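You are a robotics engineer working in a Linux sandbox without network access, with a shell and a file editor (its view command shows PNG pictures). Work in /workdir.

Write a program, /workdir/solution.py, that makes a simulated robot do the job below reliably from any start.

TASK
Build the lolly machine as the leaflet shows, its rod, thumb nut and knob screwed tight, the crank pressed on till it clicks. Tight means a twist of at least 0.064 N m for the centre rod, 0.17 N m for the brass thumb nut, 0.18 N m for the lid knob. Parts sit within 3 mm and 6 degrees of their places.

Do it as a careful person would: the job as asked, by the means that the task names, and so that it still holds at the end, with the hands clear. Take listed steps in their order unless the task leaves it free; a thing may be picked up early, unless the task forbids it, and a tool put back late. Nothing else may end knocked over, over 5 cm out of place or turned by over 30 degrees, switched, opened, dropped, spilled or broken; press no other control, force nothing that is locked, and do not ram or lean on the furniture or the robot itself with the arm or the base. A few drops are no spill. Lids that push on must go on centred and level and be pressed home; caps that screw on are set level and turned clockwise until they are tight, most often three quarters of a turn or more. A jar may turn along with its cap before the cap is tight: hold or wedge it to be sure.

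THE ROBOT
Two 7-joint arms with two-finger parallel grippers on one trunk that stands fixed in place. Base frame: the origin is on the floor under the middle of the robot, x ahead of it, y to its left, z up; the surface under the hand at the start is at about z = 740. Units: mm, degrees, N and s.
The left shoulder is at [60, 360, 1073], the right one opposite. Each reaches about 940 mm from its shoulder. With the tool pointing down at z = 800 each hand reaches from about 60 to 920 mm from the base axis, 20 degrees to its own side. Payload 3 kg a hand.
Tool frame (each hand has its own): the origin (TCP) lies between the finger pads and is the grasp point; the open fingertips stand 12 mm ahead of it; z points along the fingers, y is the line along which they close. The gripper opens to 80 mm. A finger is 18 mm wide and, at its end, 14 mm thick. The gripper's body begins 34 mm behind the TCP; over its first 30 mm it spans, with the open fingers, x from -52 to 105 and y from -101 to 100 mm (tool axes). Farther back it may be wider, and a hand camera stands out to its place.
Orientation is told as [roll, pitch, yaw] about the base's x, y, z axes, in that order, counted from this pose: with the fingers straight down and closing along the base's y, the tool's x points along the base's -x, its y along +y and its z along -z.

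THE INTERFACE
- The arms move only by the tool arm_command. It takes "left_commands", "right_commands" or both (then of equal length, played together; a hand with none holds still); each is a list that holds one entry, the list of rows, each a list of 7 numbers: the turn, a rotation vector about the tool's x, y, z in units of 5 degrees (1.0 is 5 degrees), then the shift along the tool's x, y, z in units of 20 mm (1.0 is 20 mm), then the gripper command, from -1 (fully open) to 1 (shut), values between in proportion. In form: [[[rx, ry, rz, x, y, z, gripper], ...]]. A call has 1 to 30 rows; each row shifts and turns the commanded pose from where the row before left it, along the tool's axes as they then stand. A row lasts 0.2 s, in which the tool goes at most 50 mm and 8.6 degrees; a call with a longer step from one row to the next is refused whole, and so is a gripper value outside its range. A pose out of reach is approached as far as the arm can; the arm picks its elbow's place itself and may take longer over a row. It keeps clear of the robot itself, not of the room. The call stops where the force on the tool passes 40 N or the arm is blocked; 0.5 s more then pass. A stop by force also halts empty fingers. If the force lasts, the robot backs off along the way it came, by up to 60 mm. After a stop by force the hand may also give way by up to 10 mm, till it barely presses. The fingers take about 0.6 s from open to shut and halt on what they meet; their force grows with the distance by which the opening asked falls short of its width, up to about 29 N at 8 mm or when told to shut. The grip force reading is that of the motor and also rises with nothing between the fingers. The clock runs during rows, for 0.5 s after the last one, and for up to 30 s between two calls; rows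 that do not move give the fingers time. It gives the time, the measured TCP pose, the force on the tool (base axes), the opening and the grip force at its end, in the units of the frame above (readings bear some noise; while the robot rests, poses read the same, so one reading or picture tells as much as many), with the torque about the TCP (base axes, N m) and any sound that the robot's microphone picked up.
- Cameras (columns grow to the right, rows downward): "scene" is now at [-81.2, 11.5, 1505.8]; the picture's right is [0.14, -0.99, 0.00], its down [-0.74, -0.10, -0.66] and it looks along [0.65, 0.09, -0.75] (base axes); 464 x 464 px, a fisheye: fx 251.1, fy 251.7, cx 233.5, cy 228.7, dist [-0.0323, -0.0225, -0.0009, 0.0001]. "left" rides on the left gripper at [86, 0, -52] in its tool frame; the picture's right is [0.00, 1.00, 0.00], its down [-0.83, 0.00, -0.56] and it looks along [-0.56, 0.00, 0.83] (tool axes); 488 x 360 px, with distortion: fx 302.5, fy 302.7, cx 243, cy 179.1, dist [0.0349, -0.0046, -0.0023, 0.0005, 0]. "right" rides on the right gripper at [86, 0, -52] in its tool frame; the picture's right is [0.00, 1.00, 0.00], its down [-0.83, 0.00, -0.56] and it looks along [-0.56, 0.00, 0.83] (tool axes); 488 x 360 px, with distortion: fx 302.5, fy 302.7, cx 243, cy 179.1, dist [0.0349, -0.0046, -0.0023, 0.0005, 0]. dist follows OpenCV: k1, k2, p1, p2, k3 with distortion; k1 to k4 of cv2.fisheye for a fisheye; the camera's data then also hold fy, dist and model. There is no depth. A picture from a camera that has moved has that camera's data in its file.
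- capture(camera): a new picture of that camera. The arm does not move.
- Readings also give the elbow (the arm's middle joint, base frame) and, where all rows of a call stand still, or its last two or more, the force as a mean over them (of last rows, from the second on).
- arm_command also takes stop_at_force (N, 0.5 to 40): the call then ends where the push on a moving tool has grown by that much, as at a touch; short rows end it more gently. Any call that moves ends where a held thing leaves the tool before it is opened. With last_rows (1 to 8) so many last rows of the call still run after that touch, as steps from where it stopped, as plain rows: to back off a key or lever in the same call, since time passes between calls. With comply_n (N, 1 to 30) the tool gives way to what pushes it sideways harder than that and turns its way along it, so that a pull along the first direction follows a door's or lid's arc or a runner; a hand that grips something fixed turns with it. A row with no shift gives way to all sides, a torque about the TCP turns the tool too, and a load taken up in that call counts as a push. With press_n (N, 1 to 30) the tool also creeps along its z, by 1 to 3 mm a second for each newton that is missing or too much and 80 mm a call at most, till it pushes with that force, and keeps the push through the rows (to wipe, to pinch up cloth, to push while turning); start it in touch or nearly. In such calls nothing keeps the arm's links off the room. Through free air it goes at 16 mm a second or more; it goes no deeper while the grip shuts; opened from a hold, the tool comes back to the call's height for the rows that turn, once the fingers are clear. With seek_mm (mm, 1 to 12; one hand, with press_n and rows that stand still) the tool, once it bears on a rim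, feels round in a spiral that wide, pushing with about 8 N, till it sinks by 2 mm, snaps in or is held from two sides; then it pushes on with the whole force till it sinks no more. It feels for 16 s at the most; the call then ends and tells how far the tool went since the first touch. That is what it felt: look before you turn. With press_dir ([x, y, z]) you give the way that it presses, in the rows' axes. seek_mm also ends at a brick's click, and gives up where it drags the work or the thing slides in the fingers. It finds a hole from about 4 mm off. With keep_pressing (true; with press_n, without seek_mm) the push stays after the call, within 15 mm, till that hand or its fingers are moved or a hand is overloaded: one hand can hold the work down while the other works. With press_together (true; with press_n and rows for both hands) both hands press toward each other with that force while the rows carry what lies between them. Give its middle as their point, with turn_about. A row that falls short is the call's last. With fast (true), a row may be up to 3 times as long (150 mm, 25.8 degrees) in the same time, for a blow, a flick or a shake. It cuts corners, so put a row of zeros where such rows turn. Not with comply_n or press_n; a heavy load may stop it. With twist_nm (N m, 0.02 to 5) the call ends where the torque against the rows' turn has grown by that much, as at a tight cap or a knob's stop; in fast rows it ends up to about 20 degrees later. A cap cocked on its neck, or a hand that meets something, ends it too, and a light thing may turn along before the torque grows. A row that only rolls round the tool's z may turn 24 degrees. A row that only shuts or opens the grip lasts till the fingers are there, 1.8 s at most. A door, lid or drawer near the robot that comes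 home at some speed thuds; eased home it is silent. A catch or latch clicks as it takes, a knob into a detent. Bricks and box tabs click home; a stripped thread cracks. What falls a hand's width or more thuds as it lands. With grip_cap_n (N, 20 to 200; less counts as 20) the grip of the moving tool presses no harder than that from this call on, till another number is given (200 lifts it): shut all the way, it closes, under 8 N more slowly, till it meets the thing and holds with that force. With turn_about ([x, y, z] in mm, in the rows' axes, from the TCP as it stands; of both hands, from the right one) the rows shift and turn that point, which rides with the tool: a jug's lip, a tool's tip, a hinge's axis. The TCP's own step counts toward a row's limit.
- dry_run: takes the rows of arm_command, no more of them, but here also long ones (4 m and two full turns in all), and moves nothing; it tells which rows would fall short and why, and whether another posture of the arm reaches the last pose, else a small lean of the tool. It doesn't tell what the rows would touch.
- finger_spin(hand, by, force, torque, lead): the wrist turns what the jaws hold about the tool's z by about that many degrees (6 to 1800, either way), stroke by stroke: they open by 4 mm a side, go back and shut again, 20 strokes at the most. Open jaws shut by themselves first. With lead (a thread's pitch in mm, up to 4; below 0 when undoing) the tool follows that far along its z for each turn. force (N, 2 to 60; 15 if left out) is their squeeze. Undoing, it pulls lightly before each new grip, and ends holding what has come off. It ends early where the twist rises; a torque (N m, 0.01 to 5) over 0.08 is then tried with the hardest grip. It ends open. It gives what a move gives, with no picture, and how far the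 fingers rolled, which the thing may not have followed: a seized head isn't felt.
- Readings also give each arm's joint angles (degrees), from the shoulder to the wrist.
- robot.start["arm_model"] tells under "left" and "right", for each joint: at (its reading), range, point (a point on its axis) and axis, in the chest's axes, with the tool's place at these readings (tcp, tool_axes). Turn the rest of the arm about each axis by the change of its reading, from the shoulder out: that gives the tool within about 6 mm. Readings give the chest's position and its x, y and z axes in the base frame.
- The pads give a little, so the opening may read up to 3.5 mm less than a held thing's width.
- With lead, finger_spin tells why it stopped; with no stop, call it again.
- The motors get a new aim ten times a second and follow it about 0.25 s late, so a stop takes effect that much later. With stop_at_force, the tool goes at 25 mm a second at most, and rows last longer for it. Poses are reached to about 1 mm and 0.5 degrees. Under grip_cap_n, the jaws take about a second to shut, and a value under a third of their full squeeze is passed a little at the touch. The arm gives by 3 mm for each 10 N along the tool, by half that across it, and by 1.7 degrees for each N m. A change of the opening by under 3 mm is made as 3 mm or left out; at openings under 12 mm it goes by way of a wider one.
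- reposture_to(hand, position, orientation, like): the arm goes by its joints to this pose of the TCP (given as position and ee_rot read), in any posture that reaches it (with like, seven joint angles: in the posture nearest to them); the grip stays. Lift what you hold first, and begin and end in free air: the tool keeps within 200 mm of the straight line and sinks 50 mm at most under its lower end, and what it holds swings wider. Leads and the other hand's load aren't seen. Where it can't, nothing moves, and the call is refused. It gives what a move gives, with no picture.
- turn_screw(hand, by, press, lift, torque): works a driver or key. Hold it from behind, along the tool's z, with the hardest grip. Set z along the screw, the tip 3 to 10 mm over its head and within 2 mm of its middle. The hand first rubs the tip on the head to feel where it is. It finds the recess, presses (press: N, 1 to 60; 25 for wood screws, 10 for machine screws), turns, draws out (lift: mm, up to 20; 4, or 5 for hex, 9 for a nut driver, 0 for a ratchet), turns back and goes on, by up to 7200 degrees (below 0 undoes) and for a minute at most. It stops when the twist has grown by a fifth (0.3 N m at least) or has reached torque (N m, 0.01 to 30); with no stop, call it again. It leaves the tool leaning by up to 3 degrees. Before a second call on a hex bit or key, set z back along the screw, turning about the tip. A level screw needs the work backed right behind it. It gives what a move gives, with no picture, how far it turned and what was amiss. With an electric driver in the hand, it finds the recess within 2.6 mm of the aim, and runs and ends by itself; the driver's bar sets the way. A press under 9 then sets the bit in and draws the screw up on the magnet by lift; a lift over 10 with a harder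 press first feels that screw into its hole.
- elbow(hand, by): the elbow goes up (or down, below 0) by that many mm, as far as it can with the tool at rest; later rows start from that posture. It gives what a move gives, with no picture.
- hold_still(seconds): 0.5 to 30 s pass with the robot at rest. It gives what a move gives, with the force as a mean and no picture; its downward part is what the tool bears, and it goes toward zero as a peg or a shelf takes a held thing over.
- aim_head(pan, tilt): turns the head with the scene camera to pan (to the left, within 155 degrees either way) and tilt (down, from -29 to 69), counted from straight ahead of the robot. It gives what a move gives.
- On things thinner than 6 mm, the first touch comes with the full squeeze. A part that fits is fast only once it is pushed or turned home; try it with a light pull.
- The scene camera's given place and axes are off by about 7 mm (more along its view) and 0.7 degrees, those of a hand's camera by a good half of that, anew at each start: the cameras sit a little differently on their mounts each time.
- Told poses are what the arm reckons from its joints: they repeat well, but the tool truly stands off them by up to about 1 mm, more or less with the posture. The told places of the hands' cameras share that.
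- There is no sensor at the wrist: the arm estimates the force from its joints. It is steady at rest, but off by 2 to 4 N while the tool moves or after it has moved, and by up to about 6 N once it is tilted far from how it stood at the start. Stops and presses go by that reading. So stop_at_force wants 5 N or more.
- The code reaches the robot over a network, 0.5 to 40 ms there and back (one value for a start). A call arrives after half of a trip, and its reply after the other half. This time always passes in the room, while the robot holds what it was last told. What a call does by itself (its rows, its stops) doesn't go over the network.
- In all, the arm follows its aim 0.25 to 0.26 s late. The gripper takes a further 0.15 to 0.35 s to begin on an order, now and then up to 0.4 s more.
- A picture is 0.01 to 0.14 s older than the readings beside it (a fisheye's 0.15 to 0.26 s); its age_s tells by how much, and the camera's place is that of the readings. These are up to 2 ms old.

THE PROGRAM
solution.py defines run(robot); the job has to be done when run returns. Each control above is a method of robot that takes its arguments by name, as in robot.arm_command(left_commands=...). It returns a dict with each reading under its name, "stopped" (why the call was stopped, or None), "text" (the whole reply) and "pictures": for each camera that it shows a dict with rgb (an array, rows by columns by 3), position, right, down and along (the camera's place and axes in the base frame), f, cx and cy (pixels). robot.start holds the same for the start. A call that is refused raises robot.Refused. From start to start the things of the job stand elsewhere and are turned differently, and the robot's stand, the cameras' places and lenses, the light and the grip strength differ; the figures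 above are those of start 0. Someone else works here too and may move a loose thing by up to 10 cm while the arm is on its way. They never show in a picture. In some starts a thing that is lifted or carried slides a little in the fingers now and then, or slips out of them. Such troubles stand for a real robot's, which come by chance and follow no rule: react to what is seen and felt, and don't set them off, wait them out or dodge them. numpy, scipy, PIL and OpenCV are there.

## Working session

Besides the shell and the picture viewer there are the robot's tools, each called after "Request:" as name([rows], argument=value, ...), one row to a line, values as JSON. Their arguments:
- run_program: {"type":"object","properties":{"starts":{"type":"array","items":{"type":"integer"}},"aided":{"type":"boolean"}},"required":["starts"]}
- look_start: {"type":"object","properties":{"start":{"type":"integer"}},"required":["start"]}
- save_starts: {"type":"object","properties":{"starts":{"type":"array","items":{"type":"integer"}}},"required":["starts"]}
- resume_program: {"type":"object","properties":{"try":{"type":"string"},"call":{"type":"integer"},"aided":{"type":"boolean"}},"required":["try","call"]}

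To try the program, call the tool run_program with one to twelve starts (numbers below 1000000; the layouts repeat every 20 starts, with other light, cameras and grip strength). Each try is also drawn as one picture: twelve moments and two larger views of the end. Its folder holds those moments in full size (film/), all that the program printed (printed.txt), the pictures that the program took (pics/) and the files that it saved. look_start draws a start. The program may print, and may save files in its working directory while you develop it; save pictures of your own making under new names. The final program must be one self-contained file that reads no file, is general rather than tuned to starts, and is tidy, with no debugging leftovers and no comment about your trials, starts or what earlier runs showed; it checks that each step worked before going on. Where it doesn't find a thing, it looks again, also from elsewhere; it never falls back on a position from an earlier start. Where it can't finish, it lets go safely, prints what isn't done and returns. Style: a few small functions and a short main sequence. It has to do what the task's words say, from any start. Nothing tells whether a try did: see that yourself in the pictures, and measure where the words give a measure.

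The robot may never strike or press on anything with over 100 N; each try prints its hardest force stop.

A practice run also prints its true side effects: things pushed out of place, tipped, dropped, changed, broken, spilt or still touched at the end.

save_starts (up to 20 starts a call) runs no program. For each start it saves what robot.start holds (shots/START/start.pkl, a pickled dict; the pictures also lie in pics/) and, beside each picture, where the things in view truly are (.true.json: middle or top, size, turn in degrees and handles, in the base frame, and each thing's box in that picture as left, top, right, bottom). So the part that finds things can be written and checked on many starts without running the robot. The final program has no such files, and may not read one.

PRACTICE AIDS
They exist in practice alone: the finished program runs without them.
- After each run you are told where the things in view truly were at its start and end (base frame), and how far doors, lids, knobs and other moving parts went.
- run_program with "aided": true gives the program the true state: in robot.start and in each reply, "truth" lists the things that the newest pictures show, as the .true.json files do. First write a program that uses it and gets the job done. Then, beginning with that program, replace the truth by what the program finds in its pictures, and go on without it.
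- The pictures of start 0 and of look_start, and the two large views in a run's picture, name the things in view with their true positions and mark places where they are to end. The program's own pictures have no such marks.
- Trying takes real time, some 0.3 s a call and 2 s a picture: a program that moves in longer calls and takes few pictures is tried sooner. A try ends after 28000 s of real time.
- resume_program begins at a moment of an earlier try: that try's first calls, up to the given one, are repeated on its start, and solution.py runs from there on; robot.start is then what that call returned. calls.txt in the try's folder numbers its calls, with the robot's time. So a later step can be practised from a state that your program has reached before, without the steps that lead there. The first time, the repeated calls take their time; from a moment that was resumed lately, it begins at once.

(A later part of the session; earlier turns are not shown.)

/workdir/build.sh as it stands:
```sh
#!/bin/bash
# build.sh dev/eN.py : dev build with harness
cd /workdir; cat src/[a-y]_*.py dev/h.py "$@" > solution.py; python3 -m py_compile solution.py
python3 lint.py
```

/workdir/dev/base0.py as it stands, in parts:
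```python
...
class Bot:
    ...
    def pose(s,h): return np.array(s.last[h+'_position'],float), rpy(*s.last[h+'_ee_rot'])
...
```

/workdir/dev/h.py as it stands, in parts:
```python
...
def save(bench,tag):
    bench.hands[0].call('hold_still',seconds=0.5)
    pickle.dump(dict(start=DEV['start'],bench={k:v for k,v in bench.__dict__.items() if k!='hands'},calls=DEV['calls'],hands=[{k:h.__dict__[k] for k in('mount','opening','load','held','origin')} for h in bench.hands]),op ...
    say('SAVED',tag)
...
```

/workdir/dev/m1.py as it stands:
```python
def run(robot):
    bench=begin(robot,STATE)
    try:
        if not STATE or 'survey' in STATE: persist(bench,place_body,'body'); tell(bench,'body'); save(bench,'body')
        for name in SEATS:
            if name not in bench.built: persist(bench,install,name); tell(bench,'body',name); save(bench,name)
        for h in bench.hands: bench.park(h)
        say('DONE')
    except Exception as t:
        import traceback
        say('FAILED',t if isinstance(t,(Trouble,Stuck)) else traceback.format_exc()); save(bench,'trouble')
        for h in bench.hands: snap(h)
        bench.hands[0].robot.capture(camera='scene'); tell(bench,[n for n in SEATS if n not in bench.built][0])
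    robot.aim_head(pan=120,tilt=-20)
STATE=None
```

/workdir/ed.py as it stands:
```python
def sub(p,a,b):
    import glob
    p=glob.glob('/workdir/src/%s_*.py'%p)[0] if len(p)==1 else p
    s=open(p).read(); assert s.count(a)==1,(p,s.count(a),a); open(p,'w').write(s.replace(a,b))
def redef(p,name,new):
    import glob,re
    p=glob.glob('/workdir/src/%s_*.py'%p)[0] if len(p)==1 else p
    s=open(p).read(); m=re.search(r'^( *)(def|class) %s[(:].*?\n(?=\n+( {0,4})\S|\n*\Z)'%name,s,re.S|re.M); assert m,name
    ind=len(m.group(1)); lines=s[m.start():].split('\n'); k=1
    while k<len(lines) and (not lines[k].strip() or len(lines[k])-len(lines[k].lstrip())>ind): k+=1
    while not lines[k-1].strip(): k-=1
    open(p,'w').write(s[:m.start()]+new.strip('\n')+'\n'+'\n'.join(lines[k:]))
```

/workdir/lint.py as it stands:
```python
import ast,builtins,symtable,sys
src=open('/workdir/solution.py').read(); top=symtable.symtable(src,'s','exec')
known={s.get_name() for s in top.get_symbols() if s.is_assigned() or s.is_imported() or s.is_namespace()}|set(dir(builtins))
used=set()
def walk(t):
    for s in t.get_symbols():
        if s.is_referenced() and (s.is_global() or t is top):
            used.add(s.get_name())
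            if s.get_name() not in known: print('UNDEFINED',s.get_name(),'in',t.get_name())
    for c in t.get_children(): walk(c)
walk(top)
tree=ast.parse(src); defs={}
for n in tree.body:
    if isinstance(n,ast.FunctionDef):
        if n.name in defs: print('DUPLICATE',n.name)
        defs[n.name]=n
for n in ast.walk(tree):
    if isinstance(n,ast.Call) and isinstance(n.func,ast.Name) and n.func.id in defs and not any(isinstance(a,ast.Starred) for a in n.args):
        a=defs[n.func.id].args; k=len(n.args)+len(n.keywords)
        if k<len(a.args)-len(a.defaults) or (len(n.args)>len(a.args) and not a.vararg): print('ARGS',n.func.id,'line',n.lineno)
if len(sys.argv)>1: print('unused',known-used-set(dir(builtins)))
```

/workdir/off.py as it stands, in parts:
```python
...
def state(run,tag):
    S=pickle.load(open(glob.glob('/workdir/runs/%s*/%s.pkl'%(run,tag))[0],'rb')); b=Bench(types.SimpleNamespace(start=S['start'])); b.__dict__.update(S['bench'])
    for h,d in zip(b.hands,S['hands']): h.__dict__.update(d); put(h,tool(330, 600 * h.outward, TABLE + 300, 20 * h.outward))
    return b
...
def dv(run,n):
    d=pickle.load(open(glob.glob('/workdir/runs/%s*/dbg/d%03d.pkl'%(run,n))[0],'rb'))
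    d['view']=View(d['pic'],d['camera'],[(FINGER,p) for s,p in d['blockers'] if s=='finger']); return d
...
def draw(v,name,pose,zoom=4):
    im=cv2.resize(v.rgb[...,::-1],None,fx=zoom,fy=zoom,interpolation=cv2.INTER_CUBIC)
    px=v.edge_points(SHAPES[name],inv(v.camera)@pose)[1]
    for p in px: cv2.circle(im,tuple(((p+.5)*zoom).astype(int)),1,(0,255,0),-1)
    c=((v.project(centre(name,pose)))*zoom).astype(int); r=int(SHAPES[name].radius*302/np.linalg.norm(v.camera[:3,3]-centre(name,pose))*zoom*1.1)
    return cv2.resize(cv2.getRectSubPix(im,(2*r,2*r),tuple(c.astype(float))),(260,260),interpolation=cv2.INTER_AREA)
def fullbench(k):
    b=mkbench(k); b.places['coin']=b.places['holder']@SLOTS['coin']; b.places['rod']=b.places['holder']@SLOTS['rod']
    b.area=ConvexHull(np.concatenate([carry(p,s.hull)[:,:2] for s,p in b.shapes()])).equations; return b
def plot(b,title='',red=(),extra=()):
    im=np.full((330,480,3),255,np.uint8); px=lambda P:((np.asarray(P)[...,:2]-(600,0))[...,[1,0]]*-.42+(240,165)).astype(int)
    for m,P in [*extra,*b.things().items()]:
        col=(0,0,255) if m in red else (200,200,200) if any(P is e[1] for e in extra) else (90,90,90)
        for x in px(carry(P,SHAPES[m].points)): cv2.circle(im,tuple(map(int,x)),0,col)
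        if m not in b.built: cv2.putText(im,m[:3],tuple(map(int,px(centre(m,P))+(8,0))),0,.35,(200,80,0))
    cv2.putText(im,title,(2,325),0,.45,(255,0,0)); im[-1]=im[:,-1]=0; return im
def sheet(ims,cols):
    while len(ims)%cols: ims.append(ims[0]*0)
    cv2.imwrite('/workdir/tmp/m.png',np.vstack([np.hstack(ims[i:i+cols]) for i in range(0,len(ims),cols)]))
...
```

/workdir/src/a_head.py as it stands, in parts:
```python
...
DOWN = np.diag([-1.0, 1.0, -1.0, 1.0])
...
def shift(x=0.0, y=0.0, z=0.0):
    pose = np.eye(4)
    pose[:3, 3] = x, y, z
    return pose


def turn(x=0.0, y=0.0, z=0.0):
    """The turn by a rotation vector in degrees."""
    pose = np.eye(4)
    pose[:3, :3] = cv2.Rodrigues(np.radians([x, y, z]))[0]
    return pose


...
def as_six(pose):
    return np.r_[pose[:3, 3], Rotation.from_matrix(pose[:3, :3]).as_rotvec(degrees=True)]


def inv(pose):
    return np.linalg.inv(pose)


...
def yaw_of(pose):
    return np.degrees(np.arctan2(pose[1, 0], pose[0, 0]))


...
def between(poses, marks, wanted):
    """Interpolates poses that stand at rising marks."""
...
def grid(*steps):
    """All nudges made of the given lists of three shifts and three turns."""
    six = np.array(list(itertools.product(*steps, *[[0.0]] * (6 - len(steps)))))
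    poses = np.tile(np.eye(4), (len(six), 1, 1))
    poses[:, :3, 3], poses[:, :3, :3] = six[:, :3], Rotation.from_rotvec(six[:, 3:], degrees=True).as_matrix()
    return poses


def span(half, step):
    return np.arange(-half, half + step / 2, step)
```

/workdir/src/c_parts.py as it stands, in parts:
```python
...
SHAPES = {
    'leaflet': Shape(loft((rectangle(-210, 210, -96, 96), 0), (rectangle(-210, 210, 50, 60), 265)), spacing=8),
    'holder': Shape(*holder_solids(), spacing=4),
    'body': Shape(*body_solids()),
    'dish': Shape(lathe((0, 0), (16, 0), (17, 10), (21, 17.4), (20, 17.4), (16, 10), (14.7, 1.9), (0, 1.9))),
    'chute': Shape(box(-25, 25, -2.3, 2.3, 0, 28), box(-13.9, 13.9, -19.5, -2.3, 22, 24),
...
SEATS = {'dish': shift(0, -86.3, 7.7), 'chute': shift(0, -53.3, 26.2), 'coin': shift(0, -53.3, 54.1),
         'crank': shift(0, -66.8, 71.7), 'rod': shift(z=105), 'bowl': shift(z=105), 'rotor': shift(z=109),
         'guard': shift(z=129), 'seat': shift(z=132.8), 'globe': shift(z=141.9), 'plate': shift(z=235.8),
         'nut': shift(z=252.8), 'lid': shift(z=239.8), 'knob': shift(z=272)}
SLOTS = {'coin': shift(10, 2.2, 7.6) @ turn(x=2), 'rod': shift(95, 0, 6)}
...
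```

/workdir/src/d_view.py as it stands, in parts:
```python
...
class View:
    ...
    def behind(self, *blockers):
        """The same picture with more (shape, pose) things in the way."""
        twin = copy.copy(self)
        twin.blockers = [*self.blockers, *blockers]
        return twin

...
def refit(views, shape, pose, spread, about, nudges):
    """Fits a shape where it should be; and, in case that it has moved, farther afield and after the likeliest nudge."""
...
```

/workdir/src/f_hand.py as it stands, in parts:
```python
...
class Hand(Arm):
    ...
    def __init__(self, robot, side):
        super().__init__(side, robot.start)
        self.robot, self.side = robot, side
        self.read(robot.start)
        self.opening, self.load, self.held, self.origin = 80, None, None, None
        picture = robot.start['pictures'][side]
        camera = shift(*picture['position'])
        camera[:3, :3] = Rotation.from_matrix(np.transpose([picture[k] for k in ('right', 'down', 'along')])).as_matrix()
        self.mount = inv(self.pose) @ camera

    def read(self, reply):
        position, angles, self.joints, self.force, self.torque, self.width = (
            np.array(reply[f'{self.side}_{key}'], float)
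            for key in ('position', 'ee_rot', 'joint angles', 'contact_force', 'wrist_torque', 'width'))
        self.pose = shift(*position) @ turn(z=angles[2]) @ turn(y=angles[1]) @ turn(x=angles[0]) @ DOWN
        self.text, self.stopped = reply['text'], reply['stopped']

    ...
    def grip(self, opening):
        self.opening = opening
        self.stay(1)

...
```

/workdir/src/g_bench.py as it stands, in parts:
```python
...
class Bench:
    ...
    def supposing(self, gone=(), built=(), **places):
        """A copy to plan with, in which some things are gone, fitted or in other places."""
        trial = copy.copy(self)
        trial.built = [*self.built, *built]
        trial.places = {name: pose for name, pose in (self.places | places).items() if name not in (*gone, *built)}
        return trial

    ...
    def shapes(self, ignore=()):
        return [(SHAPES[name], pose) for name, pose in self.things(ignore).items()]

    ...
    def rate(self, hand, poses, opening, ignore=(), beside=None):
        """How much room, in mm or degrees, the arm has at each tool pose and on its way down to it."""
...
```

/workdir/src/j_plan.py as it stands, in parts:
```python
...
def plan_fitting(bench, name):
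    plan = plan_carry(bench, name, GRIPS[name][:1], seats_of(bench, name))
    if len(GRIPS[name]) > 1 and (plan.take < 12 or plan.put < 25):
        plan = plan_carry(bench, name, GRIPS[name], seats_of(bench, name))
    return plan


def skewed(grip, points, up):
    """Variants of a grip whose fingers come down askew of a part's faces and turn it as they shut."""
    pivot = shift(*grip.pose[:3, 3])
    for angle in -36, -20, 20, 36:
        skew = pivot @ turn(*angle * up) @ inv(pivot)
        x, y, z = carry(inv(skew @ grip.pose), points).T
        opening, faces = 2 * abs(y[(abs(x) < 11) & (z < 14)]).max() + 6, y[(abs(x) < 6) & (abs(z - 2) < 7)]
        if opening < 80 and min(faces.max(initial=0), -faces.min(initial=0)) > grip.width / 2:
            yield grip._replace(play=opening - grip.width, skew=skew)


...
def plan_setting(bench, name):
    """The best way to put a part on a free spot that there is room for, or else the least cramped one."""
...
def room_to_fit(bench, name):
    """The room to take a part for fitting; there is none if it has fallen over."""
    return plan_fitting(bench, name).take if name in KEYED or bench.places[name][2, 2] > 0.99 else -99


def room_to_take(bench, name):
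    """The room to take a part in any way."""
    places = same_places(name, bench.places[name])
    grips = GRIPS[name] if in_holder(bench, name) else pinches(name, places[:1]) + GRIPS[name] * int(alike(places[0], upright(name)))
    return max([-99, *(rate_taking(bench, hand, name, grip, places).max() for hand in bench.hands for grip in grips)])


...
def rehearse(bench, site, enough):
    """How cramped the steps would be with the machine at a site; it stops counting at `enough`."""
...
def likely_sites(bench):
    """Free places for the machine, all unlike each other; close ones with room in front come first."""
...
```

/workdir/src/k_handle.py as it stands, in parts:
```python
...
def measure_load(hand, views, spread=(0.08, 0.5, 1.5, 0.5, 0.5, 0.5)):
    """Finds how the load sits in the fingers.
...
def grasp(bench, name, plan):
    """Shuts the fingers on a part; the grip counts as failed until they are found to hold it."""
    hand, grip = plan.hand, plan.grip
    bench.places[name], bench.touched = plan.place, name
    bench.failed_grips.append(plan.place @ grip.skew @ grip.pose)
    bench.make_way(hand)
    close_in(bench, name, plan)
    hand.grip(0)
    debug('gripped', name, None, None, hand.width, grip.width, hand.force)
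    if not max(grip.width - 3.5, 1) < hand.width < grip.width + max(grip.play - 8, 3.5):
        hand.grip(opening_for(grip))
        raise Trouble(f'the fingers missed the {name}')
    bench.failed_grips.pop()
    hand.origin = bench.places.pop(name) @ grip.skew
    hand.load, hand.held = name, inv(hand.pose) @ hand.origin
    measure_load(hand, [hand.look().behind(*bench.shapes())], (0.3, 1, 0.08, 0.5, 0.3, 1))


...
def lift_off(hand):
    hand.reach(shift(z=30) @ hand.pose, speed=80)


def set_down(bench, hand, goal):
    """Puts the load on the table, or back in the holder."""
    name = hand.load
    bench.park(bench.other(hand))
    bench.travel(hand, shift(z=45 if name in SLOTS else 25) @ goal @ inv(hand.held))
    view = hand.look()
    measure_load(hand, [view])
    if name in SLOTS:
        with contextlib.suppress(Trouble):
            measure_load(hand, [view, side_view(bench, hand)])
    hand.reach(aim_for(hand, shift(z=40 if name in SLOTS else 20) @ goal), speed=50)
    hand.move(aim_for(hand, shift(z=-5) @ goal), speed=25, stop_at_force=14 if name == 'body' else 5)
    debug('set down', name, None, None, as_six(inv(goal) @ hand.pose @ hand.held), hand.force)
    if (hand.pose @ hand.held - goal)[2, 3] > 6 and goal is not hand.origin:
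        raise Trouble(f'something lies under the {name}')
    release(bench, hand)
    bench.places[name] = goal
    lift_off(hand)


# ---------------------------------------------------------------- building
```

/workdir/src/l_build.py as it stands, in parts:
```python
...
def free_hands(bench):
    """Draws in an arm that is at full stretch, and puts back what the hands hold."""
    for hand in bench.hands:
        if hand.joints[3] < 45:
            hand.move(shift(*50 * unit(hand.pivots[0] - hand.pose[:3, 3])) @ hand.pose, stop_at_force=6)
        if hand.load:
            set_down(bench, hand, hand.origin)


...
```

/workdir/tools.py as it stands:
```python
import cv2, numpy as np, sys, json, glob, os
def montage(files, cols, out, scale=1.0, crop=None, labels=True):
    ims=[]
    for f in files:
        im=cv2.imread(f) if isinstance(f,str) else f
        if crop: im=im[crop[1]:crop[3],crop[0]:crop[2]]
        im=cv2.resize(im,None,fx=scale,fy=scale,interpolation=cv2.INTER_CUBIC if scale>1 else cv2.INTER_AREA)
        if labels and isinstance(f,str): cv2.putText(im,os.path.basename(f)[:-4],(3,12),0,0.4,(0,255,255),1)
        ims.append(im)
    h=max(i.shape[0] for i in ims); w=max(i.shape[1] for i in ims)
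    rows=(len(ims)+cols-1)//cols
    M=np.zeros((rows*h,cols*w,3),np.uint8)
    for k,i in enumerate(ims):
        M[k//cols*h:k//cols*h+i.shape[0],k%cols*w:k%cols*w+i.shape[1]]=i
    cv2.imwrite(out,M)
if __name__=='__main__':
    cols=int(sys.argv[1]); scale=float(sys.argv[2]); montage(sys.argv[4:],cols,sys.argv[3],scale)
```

```bash
cd /workdir && cat > tmp/x.py <<'E'
exec(open('off.py').read())
b=fullbench(11)
print({n:(round(room_to_fit(b,n)),round(room_to_take(b,n))) for n in ('dish','chute','crank','bowl')})
ims=[plot(b,'start')]
t=time.time()
res=[]
for site in itertools.islice(likely_sites(b),40):
    res.append((rehearse(b,site,900),site)); print(site[:2,3],round(yaw_of(site)),round(res[-1][0]),end=' | ')
res.sort(key=lambda r:r[0])
for l,s in res[:5]:
    trial=b.supposing(body=s); ims.append(plot(trial,'%d'%l)); out=[]
    for n in SEATS:
        p=plan_fitting(trial,n)
        if p.take<6 or p.put<20: out.append('%s %d/%d'%(n,p.take,p.put)+(' any %d'%room_to_take(trial,n) if p.take<-3 else ''))
        trial=trial.supposing(built=[n])
    print('\n',s[:2,3],round(yaw_of(s)),round(l),out)
sheet(ims,3)
E
OMP_NUM_THREADS=1 python3 - < tmp/x.py; grep -h SLID runs/04[4-9]*/log.txt runs/05*/log.txt | awk '{print $4, $(NF-3), $(NF-2)}' | sort -k3 -n | head -20 | tr '\n' ';'; grep -h "^\[.*site" runs/0[45]*_start{131,151,191,211,251}/log.txt
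```

```text
{'dish': (22, 43), 'chute': (-9, 0), 'crank': (27, 46), 'bowl': (52, 52)}
[695. 135.] -45 1682 | [605.  75.] -45 256 | [695. 135.] -165 1517 | [590.  75.] -30 260 | [695. 240.] -165 196 | [680. 240.] -180 196 | [695. 135.] -180 1681 | [695. 135.] -90 1451 | [695. 135.] -60 1829 | [695. 150.] -30 2103 | [470.   0.] -45 2179 | [530. 105.] -75 920 | [605. 180.] -15 298 | [590.  60.] -15 366 | [485. -30.] -135 2093 | [695. 135.] -75 1635 | [695. 135.] 165 1863 | [590.  60.] -60 321 | [485. -15.] -60 2152 | [695. 165.] 0 1905 | [470. -15.] -150 2094 | [485. -30.] -120 2083 | [455. -15.] -30 2214 | [515. 105.] -90 1348 | [590. 165.] 0 707 | [695. 240.] 165 196 | [500. -15.] -75 2139 | [470.   0.] -15 2151 | [545. 120.] -60 752 | [590.  30.] -30 327 | [500. -30.] -105 2114 | [650. -75.] -135 1331 | [455. -15.] -165 2084 | [590. 120.] 0 207 | [650. -75.] -120 1989 | [590. 105.] -15 242 | [485. -45.] -165 2071 | [470.  15.] 0 2170 | [650. 240.] 150 582 | [500. -15.] -90 2135 | 
 [695. 240.] -165 196 ['chute -8/45 any 0', 'lid -99/61 any 55']

 [680. 240.] -180 196 ['chute -8/45 any 0', 'lid -99/63 any 55']

 [695. 240.] 165 196 ['chute -8/48 any 0', 'lid -99/61 any 55']

 [590. 120.] 0 207 ['chute -55/16 any 0', 'nut -74/28 any 28']

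 [590. 105.] -15 242 ['chute -8/13 any 0', 'nut -132/32 any 31']
knob 0.08 0.13;coin 0.07 0.21;crank 0.15 0.24;coin 0.15 0.26;knob 0.09 0.31;knob 0.09 0.37;knob 0.17 0.38;chute 0.12 0.4;knob 0.22 0.4;coin 0.18 0.41;coin 0.08 0.42;knob 0.23 0.45;bowl 0.29 0.46;knob 0.27 0.46;body 0.16 0.47;knob 0.26 0.47;rod 0.27 0.49;dish 0.33 0.5;body 0.27 0.51;body 0.33 0.51;[45 61s] site   [684.08 340.44] 151.17 [590. 195.] 0.0 89.0
[45 63s] site   [684.64 339.17] 151.15 [605. 180.] -15.0 273.01
[45 60s] site   211.28 [695. 240.] -165.0 51.91 54.15 [  0.   0. 119.   0.   0. 160.]
[45 60s] site   216.3 [695. 240.] -165.0 51.93 54.18 [   0.    0.  119.   -0.   -0. -160.]
[64 90s] site   215.27 [695. 240.] -165.0 51.92 54.19 [  0.   0. 119.   0.   0. 160.]
```

View /workdir/tmp/m.png

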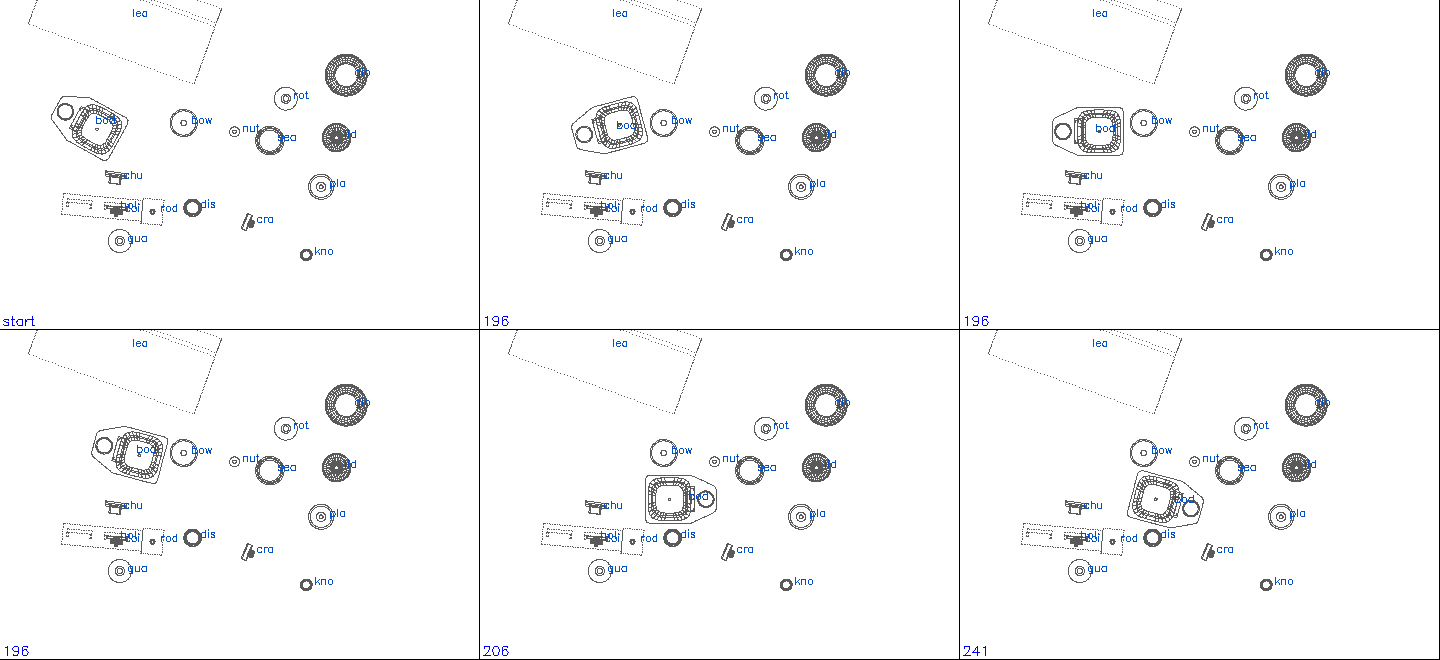

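```bash
cd /workdir && grep -H -A9 "not ready chute" runs/0[345]*_start{31,111,131,151,191,211}/log.txt 2>/dev/null | grep -E "not ready|gripped|load|set down" | cut -c6-190; echo; grep -H "gripped" runs/0[45]*/log.txt | awk '{d=$5-$6; if (d>3.5) print}' | cut -c6-120
```

```text
038_start111/log.txt:[113 170s] not ready chute  True -7.61 [0.   0.28 0.96] None
038_start111/log.txt-[125 192s] gripped chute  49.6 50 [ 0.3 -1.1  1.8]
038_start111/log.txt-[127 193s] load chute d015 [-0.29  0.08 -0.02 -0.18 -0.01  0.15] 0.68 0.7 49.6 
038_start111/log.txt-[132 200s] load chute d016 [ 0.01  0.15  0.33 -0.1   0.16  0.15] 0.64 0.63 49.6 
042_start131/log.txt:[147 220s] not ready chute  True -20.46 [0.   0.28 0.96]
042_start131/log.txt:[172 255s] not ready chute  True -20.29 [0.   0.28 0.96]
042_start131/log.txt:[197 295s] not ready chute  True -20.91 [0.   0.28 0.96]
042_start131/log.txt:[222 335s] not ready chute  True -20.75 [0.   0.28 0.96]
042_start131/log.txt:[247 376s] not ready chute  True -21.3 [0.   0.28 0.96]
042_start131/log.txt-[266 408s] gripped coin  4.7 5 [-0.9  1.1 -0.7]
043_start151/log.txt:[125 197s] not ready chute  -8.43 [0.   0.28 0.96] chute left -2.72 49.5 [0.   0.28 0.96]
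043_start151/log.txt-[141 224s] gripped chute  27.7 27.8 [ 0.4 -1.4 -0.8]
043_start151/log.txt-[143 225s] load chute d017 [ 0.04 -0.01  0.01  0.15 -0.01 -0.23] 0.5 0.52 27.7 
043_start151/log.txt-[148 233s] load chute d018 [-0.   -0.02 -0.14  0.04  0.04  0.03] 0.53 0.55 27.7 
043_start151/log.txt-[150 236s] set down chute  [-0.54 -0.94 -1.54 -0.03 -0.12 -0.03] [ 0.7  0.  -0.8]
047_start191/log.txt:[121 173s] not ready chute  -7.42 [0.   0.28 0.96] chute left -0.27 48.03 [0.   0.28 0.96]
047_start191/log.txt-[136 198s] gripped chute  44.8 27.8 [ 0.6 -1.2  3. ]
047_start191/log.txt-[138 199s] load chute d017 [ 0.    0.16 -0.    0.04  0.    0.15] 0.09 0.09 44.8 
047_start191/log.txt-[143 207s] load chute d018 [-0.    0.11  0.47  0.05 -0.04  0.04] 0.13 0.13 44.8 
047_start191/log.txt-[145 210s] set down chute  [ 0.06  0.17 -1.09  0.24 -0.14 -0.1 ] [-1.9 -0.7  1.7]
051_start211/log.txt:[118 170s] not ready chute  -7.37 [0.   0.28 0.96] chute left -0.43 48.05 [0.   0.28 0.96]
051_start211/log.txt-[133 195s] gripped chute  44.6 27.8 [ 0.5 -1.6 -1.9]
051_start211/log.txt-[135 196s] load chute d017 [ 0.02  0.58  0.    0.02 -0.    0.18] 0.07 0.1 44.6 
051_start211/log.txt-[140 204s] load chute d018 [ 0.   -0.1  -0.44 -0.08  0.01  0.04] 0.11 0.1 44.2 
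051_start211/log.txt-[142 207s] set down chute  [-0.7  -1.06 -1.7  -0.    0.15  0.05] [-2.1 -0.9  1.7]

046_start163/log.txt:[221 368s] gripped chute  55.9 50.0 [-0.6  0.  -1. ]
047_start191/log.txt:[136 198s] gripped chute  44.8 27.8 [ 0.6 -1.2  3. ]
051_start211/log.txt:[133 195s] gripped chute  44.6 27.8 [ 0.5 -1.6 -1.9]
052_start251/log.txt:[157 233s] gripped chute  44.5 27.8 [ 1.4 -1.  -2.7]
```

```bash
cd /workdir && cat > tmp/e.py <<'E'
exec(open('ed.py').read())
sub('k',"""    hand.origin = bench.places.pop(name) @ grip.skew
    hand.load, hand.held = name, inv(hand.pose) @ hand.origin
""","""    squared = np.clip(1 - (hand.width - grip.width) / max(grip.play - 6, 1), 0, 1)
    hand.origin = bench.places.pop(name) @ between([np.eye(4), grip.skew], (0, 1), [squared])[0]
    hand.load, hand.held, hand.taken_at = name, inv(hand.pose) @ hand.origin, hand.pose
""")
sub('f',"self.opening, self.load, self.held, self.origin = 80, None, None, None","self.opening, self.load, self.held, self.origin, self.taken_at = 80, None, None, None, None")
sub('k',"""    bench.places[name] = goal
    lift_off(hand)
""","""    bench.places[name] = goal
    lift_off(hand)


def put_back(bench, hand):
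    \"\"\"Sets the load down as it lay, or, if it has turned too far in the fingers for that, as the hand stood then.\"\"\"
    as_it_lay, as_taken = bench.rate(hand, [hand.origin @ inv(hand.held), hand.taken_at], hand.width)
    if hand.load not in SLOTS and as_it_lay < min(as_taken, 0) - 3:
        hand.origin = hand.taken_at @ hand.held
    set_down(bench, hand, hand.origin)
""")
sub('l',"            set_down(bench, hand, hand.origin)","            put_back(bench, hand)")
E
python3 tmp/e.py; sed -i "s/'held','origin')/'held','origin','taken_at')/" dev/h.py
cat > tmp/x.py <<'E'
exec(open('off.py').read())
def debug(*a):
    if a[0]=='load': print(*[np.round(x,2) if not isinstance(x,str) else x for x in a[4:]])
ims=[]
for run,n,w in ('052_start251',21,44.5),('051_start211',17,44.6),('047_start191',17,44.8):
    b=state(run,'dish'); h=b.hands[0]; p=plan_setting(b,'chute'); g=p.grip
    place=dv(run,n-1)['items'][0][1]; d=dv(run,n); h.pose=d['camera']@inv(h.mount); h.width=w
    print(as_six(inv(place@g.skew@g.pose)@h.pose),g.width,g.play)
    sq=np.clip(1-(w-g.width)/max(g.play-6,1),0,1); del b.places['chute']
    h.load='chute'; h.held=inv(h.pose)@place@between([np.eye(4),g.skew],(0,1),[sq])[0]
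    measure_load(h,[d['view'].behind(*b.shapes())],(0.3,1,0.08,0.5,0.3,1)); ims.append(draw(d['view'],'chute',h.pose@h.held))
    d=dv(run,n+1); h.pose=d['camera']@inv(h.mount); measure_load(h,[d['view']]); ims.append(draw(d['view'],'chute',h.pose@h.held))
sheet(ims,6)
E
OMP_NUM_THREADS=1 python3 - < tmp/x.py
```

```text
[ 0.01  0.22  0.09  0.02 -0.    0.09] 27.800000000000015 42.37758009777744
[ 0.01 -0.01  0.   -0.01  0.   -0.05] 0.07 0.06 44.5 
[-5.1  -0.12 -6.1  -0.54 10.01  0.19] 0.09 0.21 44.5 
[-0.47  0.14 -0.22  0.18 -0.3  -0.08] 27.800000000000015 42.37758009777744
[ 0.01  0.17  0.   -0.01  0.    0.01] 0.03 0.04 44.6 
[-0.36 -0.03  3.96  0.08 11.72  0.95] 0.09 0.19 44.6 
[-0.7   0.37 -0.53  0.13  0.    0.12] 27.800000000000015 42.37758009777744
[  2.42   0.24  -8.64   1.12 -11.43  -0.52] 0.1 0.19 44.8 
[-0.    0.28 -0.65 -0.15 -0.    0.08] 0.19 0.2 44.8 
```

```bash
cd /workdir && sed -n '/^def fit/,$p' src/d_view* && cat > tmp/x.py <<'E'
exec(open('off.py').read())
ims=[]
for run,n,w in ('052_start251',21,44.5),('051_start211',17,44.6),('047_start191',17,44.8):
    b=state(run,'dish'); h=b.hands[0]
    place=dv(run,n-1)['items'][0][1]; d=dv(run,n); h.pose=d['camera']@inv(h.mount); h.width=w; del b.places['chute']
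    held=inv(h.pose)@place
    for k in 0,1:
        d=dv(run,n+k); h.pose=d['camera']@inv(h.mount); v=d['view'].behind(*b.shapes()) if k==0 else d['view']
        about = shift(*h.pose[:3, 3]) @ turn(z=yaw_of(h.pose @ DOWN)); exp=h.pose@held
        pose,e=refit([v],SHAPES['chute'],exp,(1,1,0.3,1,1,2),about,grid(span(6,1.5),span(10,1),[0],[0],[0],span(45,3)))
        print(as_six(inv(about)@pose@inv(exp)@about),round(e,2)); ims.append(draw(v,'chute',pose))
sheet(ims,6)
E
OMP_NUM_THREADS=1 python3 - < tmp/x.py
```

```text
def fit(views, shape, pose, spread, reaches=(5, 3, 2, 2), about=None):
    """Refines a shape's pose; spread holds the freedom of three shifts and three turns in the frame `about`."""
    about = pose if about is None else about
    free = np.flatnonzero(spread)

    def moved(values):
        six = np.zeros(6)
        six[free] = values
        return about @ nudge(six) @ inv(about) @ pose

    values, hits = adjust(lambda v: [(view, shape, inv(view.camera) @ moved(v)) for view in views],
                          np.asarray(spread)[free], reaches)
    return moved(values), share(hits)


def refit(views, shape, pose, spread, about, nudges):
    """Fits a shape where it should be; and, in case that it has moved, farther afield and after the likeliest nudge."""
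    trials = about @ nudges @ inv(about) @ pose
    rough = trials[share([view.edge_match(shape, pose, trials) for view in views]).argmax()]
    fits = [fit(views, shape, start, spread, reaches, about)
            for start, reaches in ((pose, (3, 2, 2)), (pose, (8, 5, 3, 2, 2)), (rough, (5, 3, 2, 2)))]
    return fits[np.argmax([edges - doubt for (_, edges), doubt in zip(fits, (0, 0.02, 0.08))])]


[-3.62 -4.75 -0.03  0.16  0.06 22.9 ] 0.27
[ -1.51   9.86  -0.24   0.06  -0.06 -27.13] 0.27
[-2.76 -4.78  0.06 -0.23  0.13 21.66] 0.37
[ 2.8  -5.77  0.07 -0.31 -0.04 22.69] 0.24
[-4.42 -3.72  0.04 -0.1   0.1  23.15] 0.34
[-2.73 -4.05  0.09 -0.42 -0.01 21.87] 0.23
```

View /workdir/tmp/m.png

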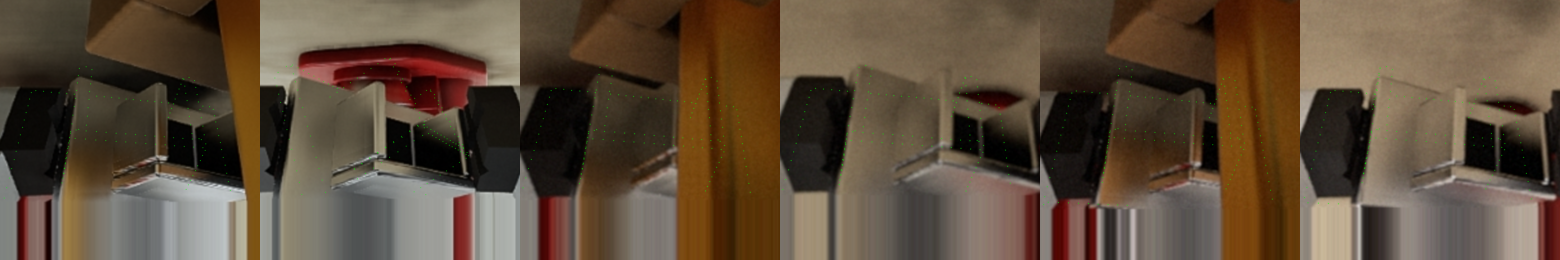

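```bash
cd /workdir && cat > tmp/e.py <<'E'
exec(open('ed.py').read())
sub('k',"""    squared = np.clip(1 - (hand.width - grip.width) / max(grip.play - 6, 1), 0, 1)
    hand.origin = bench.places.pop(name) @ between([np.eye(4), grip.skew], (0, 1), [squared])[0]
""","""    hand.origin = bench.places.pop(name) @ grip.skew
""")
sub('j',"""        if opening < 80 and min(faces""","""        widest = (grip.width + 22 * np.sin(np.radians(abs(angle)))) / np.cos(np.radians(angle)) + 8
        if opening < min(widest, 80) and min(faces""")
sub('j',"""come down askew of a part's faces and turn it as they shut.""","""come down askew of a part's faces, meet nothing else, and turn it as they shut.""")
E
python3 tmp/e.py
cat > tmp/x.py <<'E'
exec(open('off.py').read())
for run in '052_start251','051_start211','047_start191':
    b=state(run,'dish'); h=b.hands[0]; p=plan_setting(b,'chute'); g=p.grip
    print(room_to_fit(b,'chute'),p.take,p.put,g.width,g.play,as_six(g.skew),as_six(g.pose@DOWN),p.hand.side)
E
OMP_NUM_THREADS=1 python3 - < tmp/x.py
```

```text
-7.899266349269103 -3.26555615416407 50.24789776676573 27.800000000000015 12 [0. 0. 0. 0. 0. 0.] [  0.   -14.19  20.63  -4.71   4.71  89.91] left
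-7.775346326190508 -3.0653545814312153 50.01527674905609 27.800000000000015 12 [0. 0. 0. 0. 0. 0.] [  0.   -14.19  20.63  -4.71   4.71  89.91] left
-7.617745546258739 -2.828118185621147 49.92078984422723 27.800000000000015 12 [0. 0. 0. 0. 0. 0.] [  0.   -14.19  20.63  -4.71   4.71  89.91] left
```

```bash
cd /workdir && ./build.sh dev/m1.py && python3 -c "import ast;ast.parse(open('solution.py').read())" && cp -r src old/src_052
```

```text
(no output)
```

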